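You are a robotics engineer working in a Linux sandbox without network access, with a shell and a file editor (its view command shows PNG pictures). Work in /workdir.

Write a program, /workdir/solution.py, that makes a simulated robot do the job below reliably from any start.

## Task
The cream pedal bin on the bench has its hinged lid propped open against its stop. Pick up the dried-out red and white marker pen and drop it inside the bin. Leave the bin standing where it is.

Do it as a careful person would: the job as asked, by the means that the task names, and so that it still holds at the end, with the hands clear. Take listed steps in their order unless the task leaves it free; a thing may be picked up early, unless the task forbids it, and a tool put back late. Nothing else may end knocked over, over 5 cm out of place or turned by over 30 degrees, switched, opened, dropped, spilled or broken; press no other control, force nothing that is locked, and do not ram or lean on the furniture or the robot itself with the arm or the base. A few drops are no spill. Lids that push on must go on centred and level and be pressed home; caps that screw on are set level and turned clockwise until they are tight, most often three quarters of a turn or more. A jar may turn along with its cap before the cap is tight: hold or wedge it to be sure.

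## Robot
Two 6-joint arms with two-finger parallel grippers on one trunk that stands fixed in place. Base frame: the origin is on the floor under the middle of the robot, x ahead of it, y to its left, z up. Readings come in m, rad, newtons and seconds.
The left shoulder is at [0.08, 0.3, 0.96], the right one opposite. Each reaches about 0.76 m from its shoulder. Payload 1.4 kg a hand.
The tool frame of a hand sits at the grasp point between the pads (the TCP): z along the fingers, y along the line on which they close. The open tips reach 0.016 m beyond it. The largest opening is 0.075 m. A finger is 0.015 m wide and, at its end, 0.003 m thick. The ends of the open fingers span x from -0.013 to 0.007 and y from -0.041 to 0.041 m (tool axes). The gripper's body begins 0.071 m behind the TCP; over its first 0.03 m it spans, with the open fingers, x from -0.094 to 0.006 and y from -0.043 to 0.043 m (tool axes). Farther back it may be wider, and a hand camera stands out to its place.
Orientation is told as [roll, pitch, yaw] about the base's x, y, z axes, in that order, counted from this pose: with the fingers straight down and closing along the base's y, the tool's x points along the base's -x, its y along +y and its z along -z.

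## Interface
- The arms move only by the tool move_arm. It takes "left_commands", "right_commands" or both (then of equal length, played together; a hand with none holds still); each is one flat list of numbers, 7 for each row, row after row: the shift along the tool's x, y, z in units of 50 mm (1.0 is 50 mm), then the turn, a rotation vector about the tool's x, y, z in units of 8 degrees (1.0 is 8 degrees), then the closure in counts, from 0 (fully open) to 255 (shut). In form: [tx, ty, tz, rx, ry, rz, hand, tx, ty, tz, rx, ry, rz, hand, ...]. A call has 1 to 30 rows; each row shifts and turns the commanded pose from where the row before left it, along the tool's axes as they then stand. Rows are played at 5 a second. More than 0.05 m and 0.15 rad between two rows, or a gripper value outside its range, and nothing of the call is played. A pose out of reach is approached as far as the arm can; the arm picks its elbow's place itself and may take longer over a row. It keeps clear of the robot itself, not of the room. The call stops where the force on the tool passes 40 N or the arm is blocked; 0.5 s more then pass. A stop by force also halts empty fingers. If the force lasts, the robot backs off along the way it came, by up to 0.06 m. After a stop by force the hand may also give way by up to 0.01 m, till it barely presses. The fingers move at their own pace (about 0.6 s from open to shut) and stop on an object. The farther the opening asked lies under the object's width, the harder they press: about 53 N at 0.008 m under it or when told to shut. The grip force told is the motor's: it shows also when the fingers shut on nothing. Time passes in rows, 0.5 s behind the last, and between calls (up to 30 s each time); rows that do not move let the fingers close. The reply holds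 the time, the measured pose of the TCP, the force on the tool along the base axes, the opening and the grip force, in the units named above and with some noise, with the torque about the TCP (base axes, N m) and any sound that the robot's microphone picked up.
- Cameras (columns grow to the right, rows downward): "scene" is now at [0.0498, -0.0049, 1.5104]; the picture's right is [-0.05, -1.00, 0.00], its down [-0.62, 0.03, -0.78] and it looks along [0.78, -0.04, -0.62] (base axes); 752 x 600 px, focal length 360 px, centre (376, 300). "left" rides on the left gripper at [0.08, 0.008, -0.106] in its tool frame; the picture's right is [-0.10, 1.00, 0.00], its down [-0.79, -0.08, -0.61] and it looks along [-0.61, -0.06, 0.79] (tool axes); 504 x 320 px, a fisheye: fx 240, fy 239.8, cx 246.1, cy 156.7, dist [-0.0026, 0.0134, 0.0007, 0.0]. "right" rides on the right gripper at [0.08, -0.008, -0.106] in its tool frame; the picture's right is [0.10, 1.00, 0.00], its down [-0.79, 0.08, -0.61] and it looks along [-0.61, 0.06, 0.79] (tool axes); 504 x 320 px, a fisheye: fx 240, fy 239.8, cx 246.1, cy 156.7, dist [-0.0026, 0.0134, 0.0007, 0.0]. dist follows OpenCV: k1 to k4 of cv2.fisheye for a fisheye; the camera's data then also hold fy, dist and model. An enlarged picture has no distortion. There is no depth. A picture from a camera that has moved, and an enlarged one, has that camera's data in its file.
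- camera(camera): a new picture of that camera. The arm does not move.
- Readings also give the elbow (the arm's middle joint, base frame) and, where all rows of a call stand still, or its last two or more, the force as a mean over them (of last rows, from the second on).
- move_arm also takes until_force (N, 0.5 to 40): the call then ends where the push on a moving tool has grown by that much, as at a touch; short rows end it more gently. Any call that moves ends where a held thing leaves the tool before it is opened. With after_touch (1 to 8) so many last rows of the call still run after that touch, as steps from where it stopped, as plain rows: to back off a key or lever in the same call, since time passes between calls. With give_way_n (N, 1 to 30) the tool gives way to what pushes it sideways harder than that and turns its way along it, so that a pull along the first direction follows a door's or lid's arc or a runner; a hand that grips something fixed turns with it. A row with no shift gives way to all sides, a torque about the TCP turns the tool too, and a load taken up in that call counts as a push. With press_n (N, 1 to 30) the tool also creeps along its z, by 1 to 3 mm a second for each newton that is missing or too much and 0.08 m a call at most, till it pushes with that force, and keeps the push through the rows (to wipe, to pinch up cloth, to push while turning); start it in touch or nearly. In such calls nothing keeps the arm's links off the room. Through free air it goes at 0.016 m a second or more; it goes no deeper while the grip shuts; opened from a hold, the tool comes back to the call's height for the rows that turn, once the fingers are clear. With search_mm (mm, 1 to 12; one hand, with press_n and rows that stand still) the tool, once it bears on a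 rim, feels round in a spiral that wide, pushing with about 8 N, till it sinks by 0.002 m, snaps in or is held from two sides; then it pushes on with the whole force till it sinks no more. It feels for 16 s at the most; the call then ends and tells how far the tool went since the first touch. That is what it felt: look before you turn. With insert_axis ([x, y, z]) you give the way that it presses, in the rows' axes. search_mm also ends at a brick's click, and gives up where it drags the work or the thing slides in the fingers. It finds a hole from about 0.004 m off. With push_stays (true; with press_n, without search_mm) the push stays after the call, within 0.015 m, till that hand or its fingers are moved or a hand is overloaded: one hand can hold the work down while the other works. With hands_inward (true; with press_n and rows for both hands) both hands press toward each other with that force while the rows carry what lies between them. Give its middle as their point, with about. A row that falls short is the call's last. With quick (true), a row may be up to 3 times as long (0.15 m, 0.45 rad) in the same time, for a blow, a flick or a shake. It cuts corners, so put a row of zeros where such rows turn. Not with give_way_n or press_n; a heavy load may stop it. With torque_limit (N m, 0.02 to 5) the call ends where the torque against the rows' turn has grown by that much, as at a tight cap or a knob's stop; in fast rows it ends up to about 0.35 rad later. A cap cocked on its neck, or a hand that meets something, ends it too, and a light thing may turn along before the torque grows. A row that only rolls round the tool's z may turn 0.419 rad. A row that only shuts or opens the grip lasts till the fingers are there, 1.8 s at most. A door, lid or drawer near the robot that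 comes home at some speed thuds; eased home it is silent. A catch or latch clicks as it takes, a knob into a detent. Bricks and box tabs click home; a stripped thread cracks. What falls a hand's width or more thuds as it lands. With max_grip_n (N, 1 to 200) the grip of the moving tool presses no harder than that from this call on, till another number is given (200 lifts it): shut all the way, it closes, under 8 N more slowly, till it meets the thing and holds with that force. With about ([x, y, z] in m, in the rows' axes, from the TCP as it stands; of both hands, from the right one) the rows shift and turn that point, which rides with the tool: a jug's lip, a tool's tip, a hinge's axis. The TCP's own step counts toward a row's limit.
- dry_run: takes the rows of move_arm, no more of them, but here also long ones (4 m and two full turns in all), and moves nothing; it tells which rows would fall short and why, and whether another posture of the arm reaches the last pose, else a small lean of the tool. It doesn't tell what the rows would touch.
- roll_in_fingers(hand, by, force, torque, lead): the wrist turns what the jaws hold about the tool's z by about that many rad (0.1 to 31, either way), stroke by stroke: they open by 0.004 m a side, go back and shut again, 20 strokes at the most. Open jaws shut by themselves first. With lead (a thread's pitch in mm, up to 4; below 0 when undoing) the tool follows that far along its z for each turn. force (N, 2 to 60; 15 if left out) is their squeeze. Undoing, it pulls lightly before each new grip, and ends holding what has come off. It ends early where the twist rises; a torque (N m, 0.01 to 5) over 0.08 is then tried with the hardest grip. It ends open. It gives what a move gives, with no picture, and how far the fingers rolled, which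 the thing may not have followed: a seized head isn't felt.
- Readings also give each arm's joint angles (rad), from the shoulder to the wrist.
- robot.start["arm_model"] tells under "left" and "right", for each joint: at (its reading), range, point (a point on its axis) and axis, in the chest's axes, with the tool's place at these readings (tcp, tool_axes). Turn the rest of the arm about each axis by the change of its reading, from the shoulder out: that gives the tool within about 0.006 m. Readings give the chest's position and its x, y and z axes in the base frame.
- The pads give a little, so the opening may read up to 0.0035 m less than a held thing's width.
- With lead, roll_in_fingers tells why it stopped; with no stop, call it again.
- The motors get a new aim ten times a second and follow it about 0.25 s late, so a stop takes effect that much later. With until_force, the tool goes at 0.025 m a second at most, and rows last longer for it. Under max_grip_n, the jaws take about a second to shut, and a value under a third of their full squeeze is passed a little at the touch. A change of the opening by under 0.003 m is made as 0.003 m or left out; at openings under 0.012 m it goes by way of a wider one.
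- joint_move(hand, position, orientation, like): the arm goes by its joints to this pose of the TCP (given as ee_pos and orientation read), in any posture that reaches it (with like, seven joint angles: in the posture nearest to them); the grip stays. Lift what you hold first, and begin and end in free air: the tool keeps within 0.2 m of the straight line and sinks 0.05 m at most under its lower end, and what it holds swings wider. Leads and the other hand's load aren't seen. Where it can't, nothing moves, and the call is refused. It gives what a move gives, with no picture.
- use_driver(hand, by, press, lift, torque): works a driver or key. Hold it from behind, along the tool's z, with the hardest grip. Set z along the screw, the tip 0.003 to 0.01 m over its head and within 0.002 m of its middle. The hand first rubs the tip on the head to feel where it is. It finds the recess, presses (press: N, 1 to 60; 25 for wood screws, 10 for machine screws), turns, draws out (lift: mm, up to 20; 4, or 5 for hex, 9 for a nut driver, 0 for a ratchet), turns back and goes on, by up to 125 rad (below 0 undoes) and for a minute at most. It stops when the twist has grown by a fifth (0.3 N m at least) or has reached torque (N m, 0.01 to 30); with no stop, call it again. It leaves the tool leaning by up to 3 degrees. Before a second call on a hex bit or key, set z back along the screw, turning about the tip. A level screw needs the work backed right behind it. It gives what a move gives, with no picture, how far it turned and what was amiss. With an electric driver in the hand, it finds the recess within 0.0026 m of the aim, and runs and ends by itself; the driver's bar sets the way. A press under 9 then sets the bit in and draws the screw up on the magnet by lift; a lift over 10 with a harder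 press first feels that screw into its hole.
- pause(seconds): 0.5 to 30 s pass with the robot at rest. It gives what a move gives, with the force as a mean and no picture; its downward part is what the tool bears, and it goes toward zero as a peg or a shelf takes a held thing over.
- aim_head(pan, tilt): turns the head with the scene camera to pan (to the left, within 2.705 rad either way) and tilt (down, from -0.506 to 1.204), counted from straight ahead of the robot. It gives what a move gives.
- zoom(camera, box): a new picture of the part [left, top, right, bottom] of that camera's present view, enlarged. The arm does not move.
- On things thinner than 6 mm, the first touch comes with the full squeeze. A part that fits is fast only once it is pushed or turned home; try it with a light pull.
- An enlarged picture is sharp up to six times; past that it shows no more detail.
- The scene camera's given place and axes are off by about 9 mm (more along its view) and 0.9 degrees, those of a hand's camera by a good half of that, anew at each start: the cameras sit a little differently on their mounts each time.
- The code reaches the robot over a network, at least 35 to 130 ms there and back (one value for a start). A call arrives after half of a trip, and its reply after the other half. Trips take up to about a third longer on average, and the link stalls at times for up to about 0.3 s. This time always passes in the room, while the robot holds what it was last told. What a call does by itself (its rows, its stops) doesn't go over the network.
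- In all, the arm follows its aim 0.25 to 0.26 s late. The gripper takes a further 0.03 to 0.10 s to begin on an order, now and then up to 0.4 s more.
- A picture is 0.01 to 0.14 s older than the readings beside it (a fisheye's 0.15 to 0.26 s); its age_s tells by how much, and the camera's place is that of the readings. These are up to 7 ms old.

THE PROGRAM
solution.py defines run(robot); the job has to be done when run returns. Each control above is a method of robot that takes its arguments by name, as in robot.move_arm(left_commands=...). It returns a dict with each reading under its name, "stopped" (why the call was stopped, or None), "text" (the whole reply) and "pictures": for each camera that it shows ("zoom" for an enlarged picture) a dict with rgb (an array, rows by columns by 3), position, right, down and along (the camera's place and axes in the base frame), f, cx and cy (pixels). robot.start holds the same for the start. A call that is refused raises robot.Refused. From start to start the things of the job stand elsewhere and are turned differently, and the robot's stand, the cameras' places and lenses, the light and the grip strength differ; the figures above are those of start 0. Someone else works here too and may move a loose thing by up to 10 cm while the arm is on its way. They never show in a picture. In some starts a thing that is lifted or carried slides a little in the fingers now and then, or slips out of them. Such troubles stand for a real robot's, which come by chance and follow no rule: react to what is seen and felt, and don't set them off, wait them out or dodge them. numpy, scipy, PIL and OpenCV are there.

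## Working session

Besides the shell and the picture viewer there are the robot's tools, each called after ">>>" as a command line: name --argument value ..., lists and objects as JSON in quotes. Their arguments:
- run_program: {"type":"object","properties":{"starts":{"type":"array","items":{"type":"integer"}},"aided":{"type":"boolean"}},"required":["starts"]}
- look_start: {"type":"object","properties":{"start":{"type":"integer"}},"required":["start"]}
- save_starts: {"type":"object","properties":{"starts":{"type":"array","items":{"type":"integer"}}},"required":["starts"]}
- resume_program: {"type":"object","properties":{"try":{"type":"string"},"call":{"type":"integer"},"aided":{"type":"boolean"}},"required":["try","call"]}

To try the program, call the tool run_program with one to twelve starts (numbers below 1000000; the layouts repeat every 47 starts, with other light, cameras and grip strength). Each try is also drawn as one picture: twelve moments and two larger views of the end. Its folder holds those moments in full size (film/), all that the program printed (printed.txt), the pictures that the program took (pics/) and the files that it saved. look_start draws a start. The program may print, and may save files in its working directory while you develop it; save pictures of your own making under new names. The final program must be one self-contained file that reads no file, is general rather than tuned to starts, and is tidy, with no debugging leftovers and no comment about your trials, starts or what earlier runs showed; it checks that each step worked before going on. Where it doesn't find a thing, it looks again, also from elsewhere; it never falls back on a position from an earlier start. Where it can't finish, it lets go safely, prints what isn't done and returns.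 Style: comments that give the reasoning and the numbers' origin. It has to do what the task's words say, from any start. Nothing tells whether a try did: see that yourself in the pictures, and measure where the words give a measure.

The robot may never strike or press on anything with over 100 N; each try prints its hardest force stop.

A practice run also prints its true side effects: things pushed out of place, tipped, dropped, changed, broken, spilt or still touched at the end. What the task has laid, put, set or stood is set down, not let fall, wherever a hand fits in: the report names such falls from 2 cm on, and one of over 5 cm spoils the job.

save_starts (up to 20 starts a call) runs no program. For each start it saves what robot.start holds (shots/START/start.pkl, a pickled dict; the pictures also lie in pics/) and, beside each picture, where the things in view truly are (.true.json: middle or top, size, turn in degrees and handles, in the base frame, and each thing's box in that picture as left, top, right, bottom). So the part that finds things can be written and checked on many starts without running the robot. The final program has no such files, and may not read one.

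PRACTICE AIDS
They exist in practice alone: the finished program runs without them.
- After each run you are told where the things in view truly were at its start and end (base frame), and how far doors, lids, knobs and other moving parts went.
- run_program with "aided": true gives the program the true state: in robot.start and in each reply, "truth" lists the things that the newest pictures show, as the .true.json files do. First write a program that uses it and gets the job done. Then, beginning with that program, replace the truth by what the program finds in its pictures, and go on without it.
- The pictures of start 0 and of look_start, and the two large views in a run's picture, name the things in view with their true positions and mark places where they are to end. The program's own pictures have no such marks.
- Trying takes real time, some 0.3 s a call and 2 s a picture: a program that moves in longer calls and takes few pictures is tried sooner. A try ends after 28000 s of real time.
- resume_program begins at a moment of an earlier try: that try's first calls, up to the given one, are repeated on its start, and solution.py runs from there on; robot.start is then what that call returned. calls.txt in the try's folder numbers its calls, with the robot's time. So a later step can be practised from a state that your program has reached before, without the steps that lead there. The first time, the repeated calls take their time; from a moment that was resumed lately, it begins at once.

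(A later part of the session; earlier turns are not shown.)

```bash
cd /workdir && grep -c DBG solution.py; grep -v DBG dev/src.py | diff - solution.py && echo "solution.py == clean build"; cp solution.py dev/solution_clean_v2.py; cp dev/src.py dev/src_v2.py; ls runs | tail -14; cat runs/035_start950/calls.txt | cut -c1-150
```

```text
0
solution.py == clean build
033_start7
034_start40
035_start940
035_start945
035_start950
035_start955
035_start959
035_start964
035_start968
035_start973
035_start977
035_start980
035_start982
035_start984
1 2.0 s move_arm
2 4.9 s move_arm
3 5.0 s camera
4 9.2 s move_arm
5 9.3 s camera
6 11.4 s move_arm
7 11.5 s camera
8 13.5 s move_arm
9 14.8 s move_arm
10 17.9 s move_arm
11 20.7 s move_arm
12 20.8 s camera
13 25.3 s move_arm
14 25.4 s camera
15 25.4 s camera
16 28.0 s move_arm
17 34.2 s move_arm
18 34.9 s joint_move
19 35.0 s camera
20 35.1 s zoom
21 35.2 s zoom
22 39.3 s move_arm
23 39.4 s camera
24 41.7 s move_arm
25 41.8 s camera
26 44.1 s move_arm
27 44.2 s camera
28 46.1 s move_arm
29 48.1 s move_arm
30 51.0 s move_arm
31 51.1 s camera
32 56.4 s move_arm
33 56.4 s camera
34 58.4 s move_arm
35 58.4 s camera
36 60.6 s move_arm
37 61.8 s move_arm
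38 63.0 s move_arm
39 66.1 s move_arm
40 69.6 s move_arm
41 70.7 s move_arm
42 75.5 s move_arm
43 76.2 s joint_move
44 76.3 s camera
45 81.1 s move_arm
46 81.2 s camera
47 83.4 s move_arm
48 83.4 s camera
49 85.4 s move_arm
50 86.6 s move_arm
51 87.8 s move_arm
52 90.9 s move_arm
53 93.1 s move_arm
54 93.2 s camera
55 97.3 s move_arm
56 97.3 s camera
57 97.4 s camera
58 100.8 s move_arm
59 100.9 s camera
60 102.5 s move_arm
61 102.5 s camera
62 105.4 s move_arm
63 107.4 s move_arm
64 109.6 s move_arm
65 115.9 s move_arm
66 116.0 s camera
67 116.1 s zoom
68 116.2 s zoom
```

View /workdir/runs/035_start950/film.png

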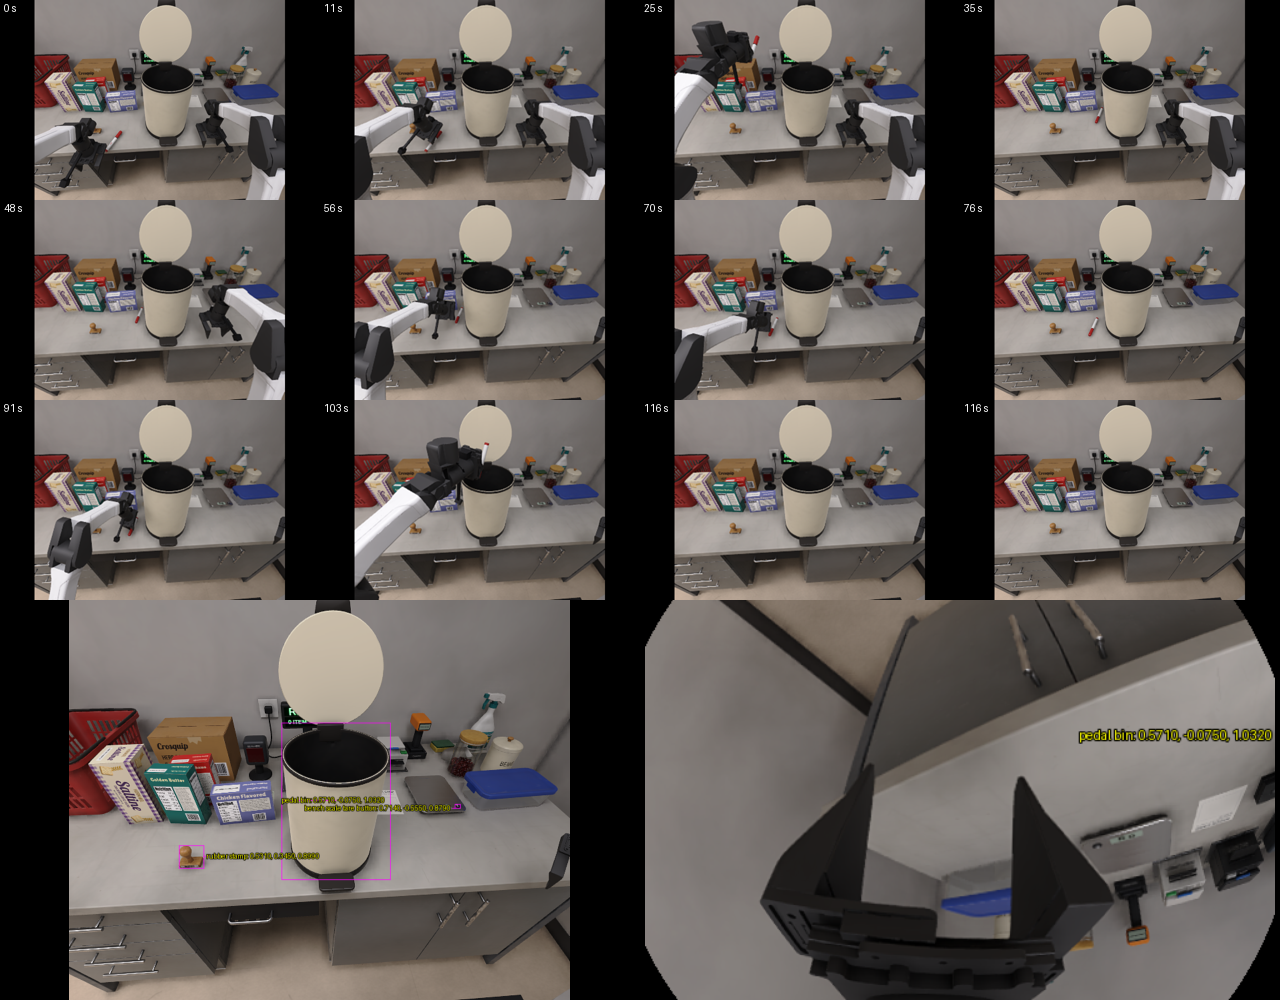

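View /workdir/runs/035_start968/film.png

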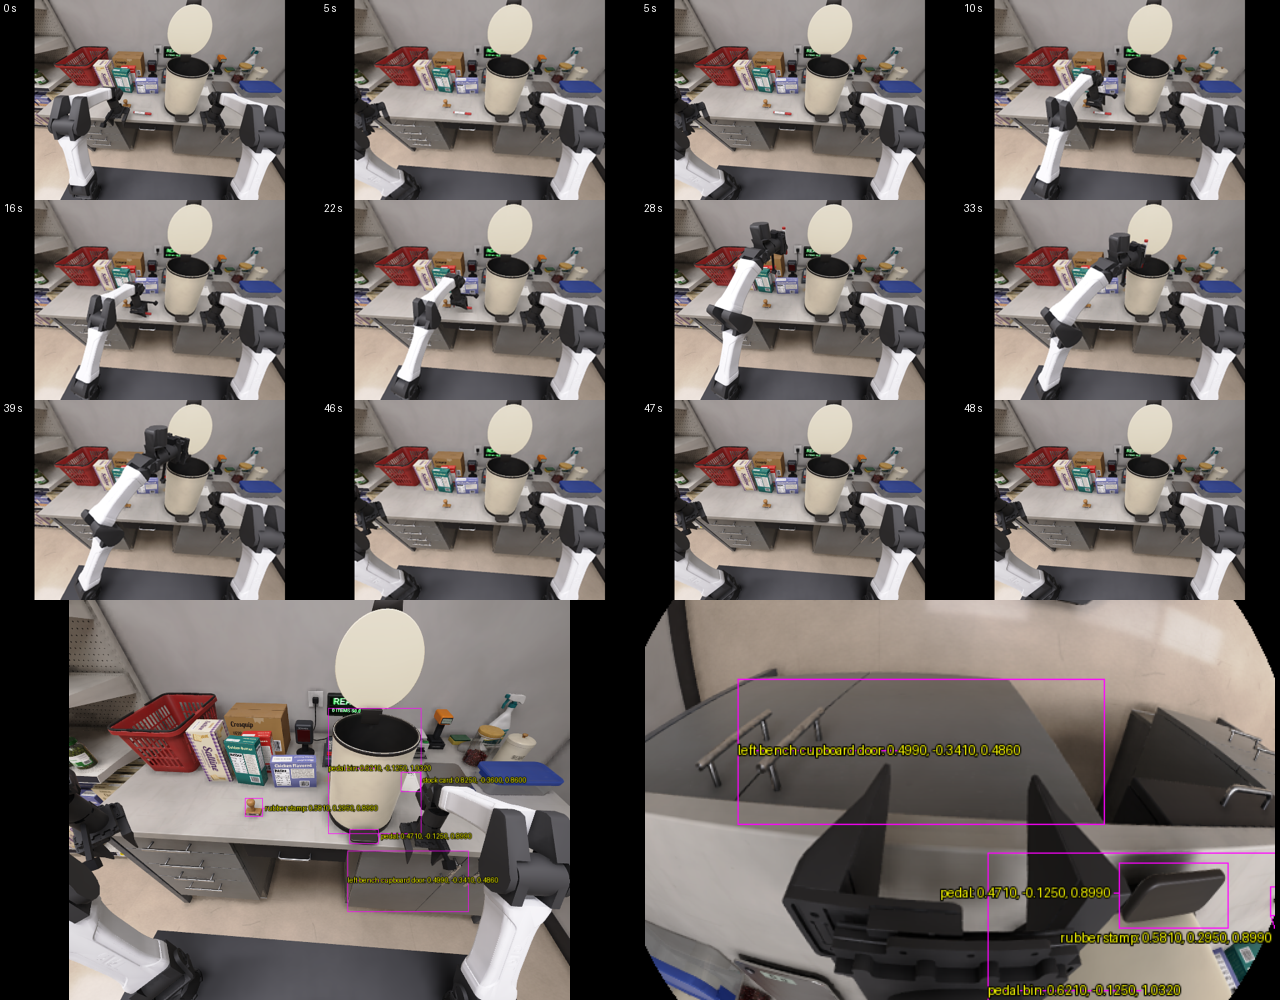

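>>> run_program --starts '[1411,1412,1413,1414,1416,1417,1418,1419,1421,1422,1423,1424]' --aided false

```text
start 1411: the program ran to its end; ended at 49 s after 31 calls; force stops 0; side effects: none; picture: runs/036_start1411/film.png
truly, at the start (base frame, m): marker pen middle [0.463, 0.3, 0.869], turned 99.0 degrees; pedal bin middle [0.519, 0.023, 1.032], turned -85.0 degrees; pedal middle [0.37, 0.01, 0.899], turned to -0.0 degrees (shut 0.0, open 6.0); rubber stamp middle [0.531, 0.445, 0.899], turned -90.0 degrees; bench scale tare button middle [0.714, -0.455, 0.879], slid to -0.0 (shut 0.0, open 0.002); stock card middle [0.775, -0.21, 0.86], turned -93.0 degrees; ink pad lid middle [0.733, -0.075, 0.876], turned to -0.0 degrees (shut 0.0, open 180.0); ink pad middle [0.734, -0.075, 0.865], turned -90.0 degrees; bench scale middle [0.8, -0.4, 0.869], turned -90.0 degrees; left bench cupboard door middle [0.449, -0.191, 0.486], turned to 0.0 degrees (shut 0.0, open 108.0); clip middle [0.762, -0.515, 0.928], turned to 0.0 degrees (shut 0.0, open 100.0)
truly, at the end (base frame, m): marker pen middle [0.546, 0.0, 0.893], turned 150.0 degrees; pedal bin middle [0.519, 0.023, 1.032], turned -85.0 degrees; rubber stamp middle [0.531, 0.445, 0.899], turned -90.0 degrees; pedal middle [0.37, 0.01, 0.899], turned to -0.0 degrees (shut 0.0, open 6.0); bench scale tare button middle [0.714, -0.455, 0.879], slid to -0.0 (shut 0.0, open 0.002); stock card middle [0.775, -0.21, 0.86], turned -93.0 degrees; ink pad lid middle [0.733, -0.075, 0.876], turned to -0.0 degrees (shut 0.0, open 180.0); ink pad middle [0.734, -0.075, 0.865], turned -90.0 degrees; bench scale middle [0.8, -0.4, 0.869], turned -90.0 degrees; left bench cupboard door middle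 [0.449, -0.191, 0.486], turned to 0.0 degrees (shut 0.0, open 108.0); clip middle [0.762, -0.515, 0.928], turned to 0.0 degrees (shut 0.0, open 100.0); butter cracker box middle [0.728, 0.507, 0.966], turned 84.0 degrees; flap middle [0.728, 0.507, 1.072], turned to -0.0 degrees (shut 0.0, open 170.0)
truly, parts that move: pedal turns from 0 (shut) to 6 (open) degrees: -0 at the start, -0 to -0 on the way, -0 at the end; bench scale tare button slides from 0 (shut) to 2 (open) mm: -0 at the start, -0 to -0 on the way, -0 at the end; ink pad lid turns from 0 (shut) to 180 (open) degrees: -0 at the start, -0 to -0 on the way, -0 at the end; left bench cupboard door turns from 0 (shut) to 108 (open) degrees: 0 at the start, 0 to 0 on the way, 0 at the end; clip turns from 0 (shut) to 100 (open) degrees: 0 at the start, 0 to 0 on the way, 0 at the end; flap turns from 0 (shut) to 170 (open) degrees: -0 at the start, -0 to -0 on the way, -0 at the end; cash drawer slides from 0 (shut) to 270 (open) mm: 0 at the start, 0 to 0 on the way, 0 at the end; flap turns from 0 (shut) to 170 (open) degrees: -0 at the start, -0 to -0 on the way, -0 at the end
The pen is in the bin.

start 1412: the program ran to its end; ended at 46 s after 27 calls; force stops 0; side effects: none; picture: runs/036_start1412/film.png
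truly, at the start (base frame, m): marker pen middle [0.54, 0.151, 0.869], turned 100.0 degrees; pedal bin middle [0.621, -0.075, 1.032], turned -90.0 degrees; rubber stamp middle [0.581, 0.345, 0.899], turned -90.0 degrees; pedal middle [0.471, -0.075, 0.899], turned to -0.0 degrees (shut 0.0, open 6.0); cash drawer middle [0.617, 0.17, 0.749], slid to 0.0 (shut 0.0, open 0.27); chicken cracker box middle [0.774, 0.205, 0.927], turned 95.0 degrees; butter cracker box middle [0.778, 0.407, 0.966], turned 84.0 degrees; flap middle [0.774, 0.205, 0.994], turned to -0.0 degrees (shut 0.0, open 170.0); left bench cupboard door middle [0.499, -0.291, 0.486], turned to 0.0 degrees (shut 0.0, open 108.0); stock card middle [0.825, -0.31, 0.86], turned -93.0 degrees; flap middle [0.778, 0.407, 1.072], turned to -0.0 degrees (shut 0.0, open 170.0); bench scale tare button middle [0.764, -0.555, 0.879], slid to -0.0 (shut 0.0, open 0.002)
truly, at the end (base frame, m): marker pen middle [0.66, -0.096, 0.893], turned 149.0 degrees; pedal bin middle [0.621, -0.075, 1.032], turned -90.0 degrees; pedal middle [0.471, -0.075, 0.899], turned to -0.0 degrees (shut 0.0, open 6.0); rubber stamp middle [0.581, 0.345, 0.899], turned -90.0 degrees; left bench cupboard door middle [0.499, -0.291, 0.486], turned to 0.0 degrees (shut 0.0, open 108.0); stock card middle [0.825, -0.31, 0.86], turned -93.0 degrees; bench scale tare button middle [0.764, -0.555, 0.879], slid to -0.0 (shut 0.0, open 0.002)
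truly, parts that move: pedal turns from 0 (shut) to 6 (open) degrees: -0 at the start, -0 to -0 on the way, -0 at the end; cash drawer slides from 0 (shut) to 270 (open) mm: 0 at the start, 0 to 0 on the way, 0 at the end; flap turns from 0 (shut) to 170 (open) degrees: -0 at the start, -0 to -0 on the way, -0 at the end; left bench cupboard door turns from 0 (shut) to 108 (open) degrees: 0 at the start, 0 to 0 on the way, 0 at the end; flap turns from 0 (shut) to 170 (open) degrees: -0 at the start, -0 to -0 on the way, -0 at the end; bench scale tare button slides from 0 (shut) to 2 (open) mm: -0 at the start, -0 to -0 on the way, -0 at the end; flap turns from 0 (shut) to 170 (open) degrees: -0 at the start, -0 to -0 on the way, -0 at the end; no sale key slides from 0 (shut) to 3 (open) mm: -0 at the start, -0 to -0 on the way, -0 at the end
The pen is in the bin.

start 1413: the program ran to its end; ended at 44 s after 24 calls; force stops 0; side effects: none; picture: runs/036_start1413/film.png
truly, at the start (base frame, m): marker pen middle [0.579, 0.152, 0.869], turned 78.0 degrees; pedal bin middle [0.671, -0.075, 1.032], turned -90.0 degrees; rubber stamp middle [0.631, 0.345, 0.899], turned -90.0 degrees; pedal middle [0.521, -0.075, 0.899], turned to -0.0 degrees (shut 0.0, open 6.0); cash drawer middle [0.667, 0.17, 0.749], slid to 0.0 (shut 0.0, open 0.27); left bench cupboard door middle [0.549, -0.291, 0.486], turned to 0.0 degrees (shut 0.0, open 108.0); chicken cracker box middle [0.824, 0.205, 0.927], turned 95.0 degrees; butter cracker box middle [0.828, 0.407, 0.966], turned 84.0 degrees; flap middle [0.824, 0.205, 0.994], turned to -0.0 degrees (shut 0.0, open 170.0)
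truly, at the end (base frame, m): marker pen middle [0.622, -0.039, 0.951], turned -55.0 degrees; pedal bin middle [0.671, -0.075, 1.032], turned -90.0 degrees; pedal middle [0.521, -0.075, 0.899], turned to -0.0 degrees (shut 0.0, open 6.0); rubber stamp middle [0.631, 0.345, 0.899], turned -90.0 degrees; left bench cupboard door middle [0.549, -0.291, 0.486], turned to 0.0 degrees (shut 0.0, open 108.0)
truly, parts that move: pedal turns from 0 (shut) to 6 (open) degrees: -0 at the start, -0 to -0 on the way, -0 at the end; cash drawer slides from 0 (shut) to 270 (open) mm: 0 at the start, 0 to 0 on the way, 0 at the end; left bench cupboard door turns from 0 (shut) to 108 (open) degrees: 0 at the start, 0 to 0 on the way, 0 at the end; flap turns from 0 (shut) to 170 (open) degrees: -0 at the start, -0 to -0 on the way, -0 at the end; flap turns from 0 (shut) to 170 (open) degrees: -0 at the start, -0 to -0 on the way, -0 at the end; flap turns from 0 (shut) to 170 (open) degrees: -0 at the start, -0 to -0 on the way, -0 at the end; flap turns from 0 (shut) to 170 (open) degrees: -0 at the start, -0 to -0 on the way, -0 at the end; ink pad lid turns from 0 (shut) to 180 (open) degrees: -0 at the start, -0 to -0 on the way, -0 at the end
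The pen is in the bin.

start 1414: the program ran to its end; ended at 103 s after 56 calls; force stops 0; side effects: none; picture: runs/036_start1414/film.png
truly, at the start (base frame, m): marker pen middle [0.45, 0.083, 0.869], turned 66.0 degrees; pedal bin middle [0.571, -0.125, 1.032], turned -90.0 degrees; rubber stamp middle [0.531, 0.295, 0.899], turned -90.0 degrees; pedal middle [0.421, -0.125, 0.899], turned to -0.0 degrees (shut 0.0, open 6.0); cash drawer middle [0.567, 0.12, 0.749], slid to 0.0 (shut 0.0, open 0.27); butter cracker box middle [0.728, 0.357, 0.966], turned 84.0 degrees; chicken cracker box middle [0.724, 0.155, 0.927], turned 95.0 degrees; flap middle [0.724, 0.155, 0.994], turned to -0.0 degrees (shut 0.0, open 170.0); stock card middle [0.775, -0.36, 0.86], turned -93.0 degrees; flap middle [0.728, 0.357, 1.072], turned to -0.0 degrees (shut 0.0, open 170.0); coin middle [0.755, -0.135, 0.861], turned 110.0 degrees; left bench cupboard door middle [0.449, -0.341, 0.486], turned to 0.0 degrees (shut 0.0, open 108.0); graham cracker box middle [0.818, 0.327, 0.955], turned 94.0 degrees; saltine cracker box middle [0.766, 0.509, 0.983], turned -89.0 degrees; coin middle [0.79, -0.11, 0.861], turned 160.0 degrees; bench scale tare button middle [0.714, -0.605, 0.879], slid to -0.0 (shut 0.0, open 0.002)
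truly, at the end (base frame, m): marker pen middle [0.605, -0.109, 0.892], turned 125.0 degrees; pedal bin middle [0.571, -0.125, 1.032], turned -90.0 degrees; pedal middle [0.421, -0.125, 0.899], turned to -0.0 degrees (shut 0.0, open 6.0); rubber stamp middle [0.531, 0.295, 0.899], turned -90.0 degrees; stock card middle [0.775, -0.36, 0.86], turned -93.0 degrees; left bench cupboard door middle [0.449, -0.341, 0.486], turned to 0.0 degrees (shut 0.0, open 108.0); bench scale tare button middle [0.714, -0.605, 0.879], slid to -0.0 (shut 0.0, open 0.002); top bench drawer unit drawer middle [0.658, 0.64, 0.736], slid to 0.0 (shut 0.0, open 0.495)
truly, parts that move: pedal turns from 0 (shut) to 6 (open) degrees: -0 at the start, -0 to -0 on the way, -0 at the end; cash drawer slides from 0 (shut) to 270 (open) mm: 0 at the start, 0 to 0 on the way, 0 at the end; flap turns from 0 (shut) to 170 (open) degrees: -0 at the start, -0 to -0 on the way, -0 at the end; flap turns from 0 (shut) to 170 (open) degrees: -0 at the start, -0 to -0 on the way, -0 at the end; left bench cupboard door turns from 0 (shut) to 108 (open) degrees: 0 at the start, 0 to 0 on the way, 0 at the end; bench scale tare button slides from 0 (shut) to 2 (open) mm: -0 at the start, -0 to -0 on the way, -0 at the end; flap turns from 0 (shut) to 170 (open) degrees: -0 at the start, -0 to -0 on the way, -0 at the end; top bench drawer unit drawer slides from 0 (shut) to 495 (open) mm: 0 at the start, 0 to 0 on the way, 0 at the end
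Starting afresh: the arm was stopped (stopped in row 6 (left hand): the held thing left the tool; the commanded pose is now the measured one).
Starting afresh: the arm was stopped (stopped in row 7 (left hand): the held thing left the tool; the commanded pose is now the measured one).
The pen is in the bin.

start 1416: the program ran to its end; ended at 60 s after 34 calls; force stops 0; side effects: none; picture: runs/036_start1416/film.png
truly, at the start (base frame, m): marker pen middle [0.598, 0.23, 0.869], turned -143.0 degrees; pedal bin middle [0.621, -0.075, 1.032], turned -90.0 degrees; rubber stamp middle [0.581, 0.345, 0.899], turned -90.0 degrees; pedal middle [0.471, -0.075, 0.899], turned to -0.0 degrees (shut 0.0, open 6.0); cash drawer middle [0.617, 0.17, 0.749], slid to 0.0 (shut 0.0, open 0.27); chicken cracker box middle [0.774, 0.205, 0.927], turned 95.0 degrees; butter cracker box middle [0.778, 0.407, 0.966], turned 84.0 degrees; flap middle [0.774, 0.205, 0.994], turned to -0.0 degrees (shut 0.0, open 170.0); left bench cupboard door middle [0.499, -0.291, 0.486], turned to 0.0 degrees (shut 0.0, open 108.0); stock card middle [0.825, -0.31, 0.86], turned -93.0 degrees; flap middle [0.778, 0.407, 1.072], turned to -0.0 degrees (shut 0.0, open 170.0); bench scale tare button middle [0.764, -0.555, 0.879], slid to -0.0 (shut 0.0, open 0.002)
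truly, at the end (base frame, m): marker pen middle [0.651, -0.089, 0.893], turned 150.0 degrees; pedal bin middle [0.621, -0.075, 1.032], turned -90.0 degrees; pedal middle [0.471, -0.075, 0.899], turned to -0.0 degrees (shut 0.0, open 6.0); rubber stamp middle [0.581, 0.345, 0.899], turned -90.0 degrees; left bench cupboard door middle [0.499, -0.291, 0.486], turned to 0.0 degrees (shut 0.0, open 108.0); stock card middle [0.825, -0.31, 0.86], turned -93.0 degrees; bench scale tare button middle [0.764, -0.555, 0.879], slid to -0.0 (shut 0.0, open 0.002)
truly, parts that move: pedal turns from 0 (shut) to 6 (open) degrees: -0 at the start, -0 to -0 on the way, -0 at the end; cash drawer slides from 0 (shut) to 270 (open) mm: 0 at the start, 0 to 0 on the way, 0 at the end; flap turns from 0 (shut) to 170 (open) degrees: -0 at the start, -0 to -0 on the way, -0 at the end; left bench cupboard door turns from 0 (shut) to 108 (open) degrees: 0 at the start, 0 to 0 on the way, 0 at the end; flap turns from 0 (shut) to 170 (open) degrees: -0 at the start, -0 to -0 on the way, -0 at the end; bench scale tare button slides from 0 (shut) to 2 (open) mm: -0 at the start, -0 to -0 on the way, -0 at the end; flap turns from 0 (shut) to 170 (open) degrees: -0 at the start, -0 to -0 on the way, -0 at the end; clear key slides from 0 (shut) to 3 (open) mm: -0 at the start, -0 to -0 on the way, -0 at the end
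Starting afresh: the pen is no longer where it was seen.
The pen is in the bin.

start 1417: the program ran to its end; ended at 58 s after 33 calls; force stops 0; side effects: none; picture: runs/036_start1417/film.png
truly, at the start (base frame, m): marker pen middle [0.462, 0.076, 0.869], turned 7.0 degrees; pedal bin middle [0.521, -0.125, 1.032], turned -90.0 degrees; rubber stamp middle [0.481, 0.295, 0.899], turned -90.0 degrees; pedal middle [0.371, -0.125, 0.899], turned to -0.0 degrees (shut 0.0, open 6.0); cash drawer middle [0.517, 0.12, 0.749], slid to 0.0 (shut 0.0, open 0.27); butter cracker box middle [0.678, 0.357, 0.966], turned 84.0 degrees; chicken cracker box middle [0.674, 0.155, 0.927], turned 95.0 degrees; flap middle [0.674, 0.155, 0.994], turned to -0.0 degrees (shut 0.0, open 170.0); flap middle [0.678, 0.357, 1.072], turned to -0.0 degrees (shut 0.0, open 170.0); graham cracker box middle [0.768, 0.327, 0.955], turned 94.0 degrees; saltine cracker box middle [0.716, 0.509, 0.983], turned -89.0 degrees; flap middle [0.768, 0.327, 1.05], turned to -0.0 degrees (shut 0.0, open 170.0); coin middle [0.67, -0.11, 0.861], turned 60.0 degrees; left bench cupboard door middle [0.399, -0.341, 0.486], turned to 0.0 degrees (shut 0.0, open 108.0); stock card middle [0.725, -0.36, 0.86], turned -93.0 degrees; top bench drawer unit drawer middle [0.608, 0.64, 0.736], slid to 0.0 (shut 0.0, open 0.495)
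truly, at the end (base frame, m): marker pen middle [0.556, -0.158, 0.894], turned -34.0 degrees; pedal bin middle [0.521, -0.125, 1.032], turned -90.0 degrees; pedal middle [0.371, -0.125, 0.899], turned to -0.0 degrees (shut 0.0, open 6.0); rubber stamp middle [0.481, 0.295, 0.899], turned -90.0 degrees; saltine cracker box middle [0.716, 0.509, 0.983], turned -89.0 degrees; butter cracker box middle [0.678, 0.357, 0.966], turned 84.0 degrees; top bench drawer unit drawer middle [0.608, 0.64, 0.736], slid to 0.0 (shut 0.0, open 0.495); left bench cupboard door middle [0.399, -0.341, 0.486], turned to 0.0 degrees (shut 0.0, open 108.0); flap middle [0.678, 0.357, 1.072], turned to -0.0 degrees (shut 0.0, open 170.0); flap middle [0.716, 0.509, 1.107], turned to -0.0 degrees (shut 0.0, open 170.0); stock card middle [0.725, -0.36, 0.86], turned -93.0 degrees
truly, parts that move: pedal turns from 0 (shut) to 6 (open) degrees: -0 at the start, -0 to -0 on the way, -0 at the end; cash drawer slides from 0 (shut) to 270 (open) mm: 0 at the start, 0 to 0 on the way, 0 at the end; flap turns from 0 (shut) to 170 (open) degrees: -0 at the start, -0 to -0 on the way, -0 at the end; flap turns from 0 (shut) to 170 (open) degrees: -0 at the start, -0 to -0 on the way, -0 at the end; flap turns from 0 (shut) to 170 (open) degrees: -0 at the start, -0 to -0 on the way, -0 at the end; left bench cupboard door turns from 0 (shut) to 108 (open) degrees: 0 at the start, 0 to 0 on the way, 0 at the end; top bench drawer unit drawer slides from 0 (shut) to 495 (open) mm: 0 at the start, 0 to 0 on the way, 0 at the end; flap turns from 0 (shut) to 170 (open) degrees: -0 at the start, -0 to -0 on the way, -0 at the end
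Starting afresh: the pen is no longer where it was seen.
The pen is in the bin.

start 1418: the program ran to its end; ended at 50 s after 30 calls; force stops 0; side effects: none; picture: runs/036_start1418/film.png
truly, at the start (base frame, m): marker pen middle [0.593, 0.162, 0.869], turned -74.0 degrees; pedal bin middle [0.62, -0.103, 1.032], turned -80.0 degrees; pedal middle [0.472, -0.13, 0.899], turned to -0.0 degrees (shut 0.0, open 6.0); rubber stamp middle [0.631, 0.345, 0.899], turned -90.0 degrees; cash drawer middle [0.667, 0.17, 0.749], slid to 0.0 (shut 0.0, open 0.27); left bench cupboard door middle [0.549, -0.291, 0.486], turned to 0.0 degrees (shut 0.0, open 108.0); chicken cracker box middle [0.824, 0.205, 0.927], turned 95.0 degrees
truly, at the end (base frame, m): marker pen middle [0.651, -0.133, 0.894], turned -39.0 degrees; pedal bin middle [0.62, -0.103, 1.032], turned -80.0 degrees; pedal middle [0.472, -0.13, 0.899], turned to -0.0 degrees (shut 0.0, open 6.0); rubber stamp middle [0.631, 0.345, 0.899], turned -90.0 degrees; left bench cupboard door middle [0.549, -0.291, 0.486], turned to 0.0 degrees (shut 0.0, open 108.0)
truly, parts that move: pedal turns from 0 (shut) to 6 (open) degrees: -0 at the start, -0 to -0 on the way, -0 at the end; cash drawer slides from 0 (shut) to 270 (open) mm: 0 at the start, 0 to 0 on the way, 0 at the end; left bench cupboard door turns from 0 (shut) to 108 (open) degrees: 0 at the start, 0 to 0 on the way, 0 at the end; flap turns from 0 (shut) to 170 (open) degrees: -0 at the start, -0 to -0 on the way, -0 at the end; flap turns from 0 (shut) to 170 (open) degrees: -0 at the start, -0 to -0 on the way, -0 at the end; flap turns from 0 (shut) to 170 (open) degrees: -0 at the start, -0 to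 -0 on the way, -0 at the end; flap turns from 0 (shut) to 170 (open) degrees: -0 at the start, -0 to -0 on the way, -0 at the end; void key slides from 0 (shut) to 3 (open) mm: -0 at the start, -0 to -0 on the way, -0 at the end
The pen is in the bin.

start 1419: the program ran to its end; ended at 49 s after 27 calls; force stops 0; side effects: none; picture: runs/036_start1419/film.png
truly, at the start (base frame, m): marker pen middle [0.525, 0.12, 0.869], turned -107.0 degrees; pedal bin middle [0.621, -0.125, 1.032], turned -90.0 degrees; rubber stamp middle [0.581, 0.295, 0.899], turned -90.0 degrees; pedal middle [0.471, -0.125, 0.899], turned to -0.0 degrees (shut 0.0, open 6.0); cash drawer middle [0.617, 0.12, 0.749], slid to 0.0 (shut 0.0, open 0.27); butter cracker box middle [0.778, 0.357, 0.966], turned 84.0 degrees; chicken cracker box middle [0.774, 0.155, 0.927], turned 95.0 degrees; left bench cupboard door middle [0.499, -0.341, 0.486], turned to 0.0 degrees (shut 0.0, open 108.0); flap middle [0.774, 0.155, 0.994], turned to -0.0 degrees (shut 0.0, open 170.0); flap middle [0.778, 0.357, 1.072], turned to -0.0 degrees (shut 0.0, open 170.0); stock card middle [0.825, -0.36, 0.86], turned -93.0 degrees
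truly, at the end (base frame, m): marker pen middle [0.586, -0.143, 0.892], turned 49.0 degrees; pedal bin middle [0.621, -0.125, 1.032], turned -90.0 degrees; pedal middle [0.471, -0.125, 0.899], turned to -0.0 degrees (shut 0.0, open 6.0); rubber stamp middle [0.581, 0.295, 0.899], turned -90.0 degrees; left bench cupboard door middle [0.499, -0.341, 0.486], turned to 0.0 degrees (shut 0.0, open 108.0); stock card middle [0.825, -0.36, 0.86], turned -93.0 degrees
truly, parts that move: pedal turns from 0 (shut) to 6 (open) degrees: -0 at the start, -0 to -0 on the way, -0 at the end; cash drawer slides from 0 (shut) to 270 (open) mm: 0 at the start, 0 to 0 on the way, 0 at the end; left bench cupboard door turns from 0 (shut) to 108 (open) degrees: 0 at the start, 0 to 0 on the way, 0 at the end; flap turns from 0 (shut) to 170 (open) degrees: -0 at the start, -0 to -0 on the way, -0 at the end; flap turns from 0 (shut) to 170 (open) degrees: -0 at the start, -0 to -0 on the way, -0 at the end; flap turns from 0 (shut) to 170 (open) degrees: -0 at the start, -0 to -0 on the way, -0 at the end; void key slides from 0 (shut) to 3 (open) mm: -0 at the start, -0 to -0 on the way, -0 at the end; clear key slides from 0 (shut) to 3 (open) mm: -0 at the start, -0 to -0 on the way, -0 at the end
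The pen is in the bin.

start 1421: the program ran to its end; ended at 46 s after 25 calls; force stops 0; side effects: none; picture: runs/036_start1421/film.png
truly, at the start (base frame, m): marker pen middle [0.616, 0.165, 0.869], turned -127.0 degrees; pedal bin middle [0.633, -0.135, 1.032], turned -105.0 degrees; pedal middle [0.488, -0.096, 0.899], turned to -0.0 degrees (shut 0.0, open 6.0); rubber stamp middle [0.631, 0.295, 0.899], turned -90.0 degrees; cash drawer middle [0.667, 0.12, 0.749], slid to 0.0 (shut 0.0, open 0.27); left bench cupboard door middle [0.549, -0.341, 0.486], turned to 0.0 degrees (shut 0.0, open 108.0); butter cracker box middle [0.828, 0.357, 0.966], turned 84.0 degrees; ink pad lid middle [0.833, -0.225, 0.876], turned to -0.0 degrees (shut 0.0, open 180.0); chicken cracker box middle [0.824, 0.155, 0.927], turned 95.0 degrees
truly, at the end (base frame, m): marker pen middle [0.565, -0.093, 0.947], turned 152.0 degrees; pedal bin middle [0.633, -0.135, 1.032], turned -105.0 degrees; pedal middle [0.488, -0.096, 0.899], turned to -0.0 degrees (shut 0.0, open 6.0); rubber stamp middle [0.631, 0.295, 0.899], turned -90.0 degrees; left bench cupboard door middle [0.549, -0.341, 0.486], turned to 0.0 degrees (shut 0.0, open 108.0)
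truly, parts that move: pedal turns from 0 (shut) to 6 (open) degrees: -0 at the start, -0 to -0 on the way, -0 at the end; cash drawer slides from 0 (shut) to 270 (open) mm: 0 at the start, 0 to 0 on the way, 0 at the end; left bench cupboard door turns from 0 (shut) to 108 (open) degrees: 0 at the start, 0 to 0 on the way, 0 at the end; ink pad lid turns from 0 (shut) to 180 (open) degrees: -0 at the start, -0 to -0 on the way, -0 at the end; flap turns from 0 (shut) to 170 (open) degrees: -0 at the start, -0 to -0 on the way, -0 at the end; flap turns from 0 (shut) to 170 (open) degrees: -0 at the start, -0 to -0 on the way, -0 at the end; flap turns from 0 (shut) to 170 (open) degrees: -0 at the start, -0 to -0 on the way, -0 at the end; flap turns from 0 (shut) to 170 (open) degrees: -0 at the start, -0 to -0 on the way, -0 at the end
The pen is in the bin.

start 1422: the program ran to its end; ended at 51 s after 30 calls; force stops 0; side effects: none; picture: runs/036_start1422/film.png
truly, at the start (base frame, m): marker pen middle [0.531, 0.163, 0.869], turned -83.0 degrees; pedal bin middle [0.621, -0.125, 1.032], turned -90.0 degrees; rubber stamp middle [0.581, 0.295, 0.899], turned -90.0 degrees; pedal middle [0.471, -0.125, 0.899], turned to -0.0 degrees (shut 0.0, open 6.0); cash drawer middle [0.617, 0.12, 0.749], slid to 0.0 (shut 0.0, open 0.27); butter cracker box middle [0.778, 0.357, 0.966], turned 84.0 degrees; chicken cracker box middle [0.774, 0.155, 0.927], turned 95.0 degrees; left bench cupboard door middle [0.499, -0.341, 0.486], turned to 0.0 degrees (shut 0.0, open 108.0); flap middle [0.774, 0.155, 0.994], turned to -0.0 degrees (shut 0.0, open 170.0); flap middle [0.778, 0.357, 1.072], turned to -0.0 degrees (shut 0.0, open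 170.0); stock card middle [0.825, -0.36, 0.86], turned -93.0 degrees
truly, at the end (base frame, m): marker pen middle [0.62, -0.163, 0.893], turned -53.0 degrees; pedal bin middle [0.621, -0.125, 1.032], turned -90.0 degrees; pedal middle [0.471, -0.125, 0.899], turned to -0.0 degrees (shut 0.0, open 6.0); rubber stamp middle [0.581, 0.295, 0.899], turned -90.0 degrees; left bench cupboard door middle [0.499, -0.341, 0.486], turned to 0.0 degrees (shut 0.0, open 108.0); stock card middle [0.825, -0.36, 0.86], turned -93.0 degrees
truly, parts that move: pedal turns from 0 (shut) to 6 (open) degrees: -0 at the start, -0 to -0 on the way, -0 at the end; cash drawer slides from 0 (shut) to 270 (open) mm: 0 at the start, 0 to 0 on the way, 0 at the end; left bench cupboard door turns from 0 (shut) to 108 (open) degrees: 0 at the start, 0 to 0 on the way, 0 at the end; flap turns from 0 (shut) to 170 (open) degrees: -0 at the start, -0 to -0 on the way, -0 at the end; flap turns from 0 (shut) to 170 (open) degrees: -0 at the start, -0 to -0 on the way, -0 at the end; flap turns from 0 (shut) to 170 (open) degrees: -0 at the start, -0 to -0 on the way, -0 at the end; flap turns from 0 (shut) to 170 (open) degrees: -0 at the start, -0 to -0 on the way, -0 at the end; ink pad lid turns from 0 (shut) to 180 (open) degrees: -0 at the start, -0 to -0 on the way, -0 at the end
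The pen is in the bin.

start 1423: the program ran to its end; ended at 44 s after 26 calls; force stops 0; side effects: none; picture: runs/036_start1423/film.png
truly, at the start (base frame, m): marker pen middle [0.615, 0.127, 0.869], turned -164.0 degrees; pedal bin middle [0.671, -0.075, 1.032], turned -90.0 degrees; rubber stamp middle [0.631, 0.345, 0.899], turned -90.0 degrees; pedal middle [0.521, -0.075, 0.899], turned to -0.0 degrees (shut 0.0, open 6.0); cash drawer middle [0.667, 0.17, 0.749], slid to 0.0 (shut 0.0, open 0.27); left bench cupboard door middle [0.549, -0.291, 0.486], turned to 0.0 degrees (shut 0.0, open 108.0); chicken cracker box middle [0.824, 0.205, 0.927], turned 95.0 degrees; flap middle [0.824, 0.205, 0.994], turned to -0.0 degrees (shut 0.0, open 170.0); butter cracker box middle [0.828, 0.407, 0.966], turned 84.0 degrees
truly, at the end (base frame, m): marker pen middle [0.707, -0.105, 0.893], turned 145.0 degrees; pedal bin middle [0.671, -0.075, 1.032], turned -90.0 degrees; pedal middle [0.521, -0.075, 0.899], turned to -0.0 degrees (shut 0.0, open 6.0); rubber stamp middle [0.631, 0.345, 0.899], turned -90.0 degrees; left bench cupboard door middle [0.549, -0.291, 0.486], turned to 0.0 degrees (shut 0.0, open 108.0)
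truly, parts that move: pedal turns from 0 (shut) to 6 (open) degrees: -0 at the start, -0 to -0 on the way, -0 at the end; cash drawer slides from 0 (shut) to 270 (open) mm: 0 at the start, 0 to 0 on the way, 0 at the end; left bench cupboard door turns from 0 (shut) to 108 (open) degrees: 0 at the start, 0 to 0 on the way, 0 at the end; flap turns from 0 (shut) to 170 (open) degrees: -0 at the start, -0 to -0 on the way, -0 at the end; flap turns from 0 (shut) to 170 (open) degrees: -0 at the start, -0 to -0 on the way, -0 at the end; flap turns from 0 (shut) to 170 (open) degrees: -0 at the start, -0 to -0 on the way, -0 at the end; pedal bin lid turns from 0 (shut) to 94 (open) degrees: 94 at the start, 94 to 94 on the way, 94 at the end; flap turns from 0 (shut) to 170 (open) degrees: -0 at the start, -0 to -0 on the way, -0 at the end
The pen is in the bin.

start 1424: the program ran to its end; ended at 46 s after 26 calls; force stops 0; side effects: none; picture: runs/036_start1424/film.png
truly, at the start (base frame, m): marker pen middle [0.573, 0.069, 0.869], turned -160.0 degrees; pedal bin middle [0.671, -0.125, 1.032], turned -90.0 degrees; pedal middle [0.521, -0.125, 0.899], turned to -0.0 degrees (shut 0.0, open 6.0); rubber stamp middle [0.631, 0.295, 0.899], turned -90.0 degrees; cash drawer middle [0.667, 0.12, 0.749], slid to 0.0 (shut 0.0, open 0.27); left bench cupboard door middle [0.549, -0.341, 0.486], turned to 0.0 degrees (shut 0.0, open 108.0); butter cracker box middle [0.828, 0.357, 0.966], turned 84.0 degrees
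truly, at the end (base frame, m): marker pen middle [0.671, -0.151, 0.893], turned 132.0 degrees; pedal bin middle [0.671, -0.125, 1.032], turned -90.0 degrees; pedal middle [0.521, -0.125, 0.899], turned to -0.0 degrees (shut 0.0, open 6.0); rubber stamp middle [0.631, 0.295, 0.899], turned -90.0 degrees; left bench cupboard door middle [0.549, -0.341, 0.486], turned to 0.0 degrees (shut 0.0, open 108.0)
truly, parts that move: pedal turns from 0 (shut) to 6 (open) degrees: -0 at the start, -0 to -0 on the way, -0 at the end; cash drawer slides from 0 (shut) to 270 (open) mm: 0 at the start, 0 to 0 on the way, 0 at the end; left bench cupboard door turns from 0 (shut) to 108 (open) degrees: 0 at the start, 0 to 0 on the way, 0 at the end; flap turns from 0 (shut) to 170 (open) degrees: -0 at the start, -0 to -0 on the way, -0 at the end; flap turns from 0 (shut) to 170 (open) degrees: -0 at the start, -0 to -0 on the way, -0 at the end; flap turns from 0 (shut) to 170 (open) degrees: -0 at the start, -0 to -0 on the way, -0 at the end; void key slides from 0 (shut) to 3 (open) mm: -0 at the start, -0 to -0 on the way, -0 at the end; pedal bin lid turns from 0 (shut) to 94 (open) degrees: 94 at the start, 94 to 94 on the way, 94 at the end
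The pen is in the bin.
```

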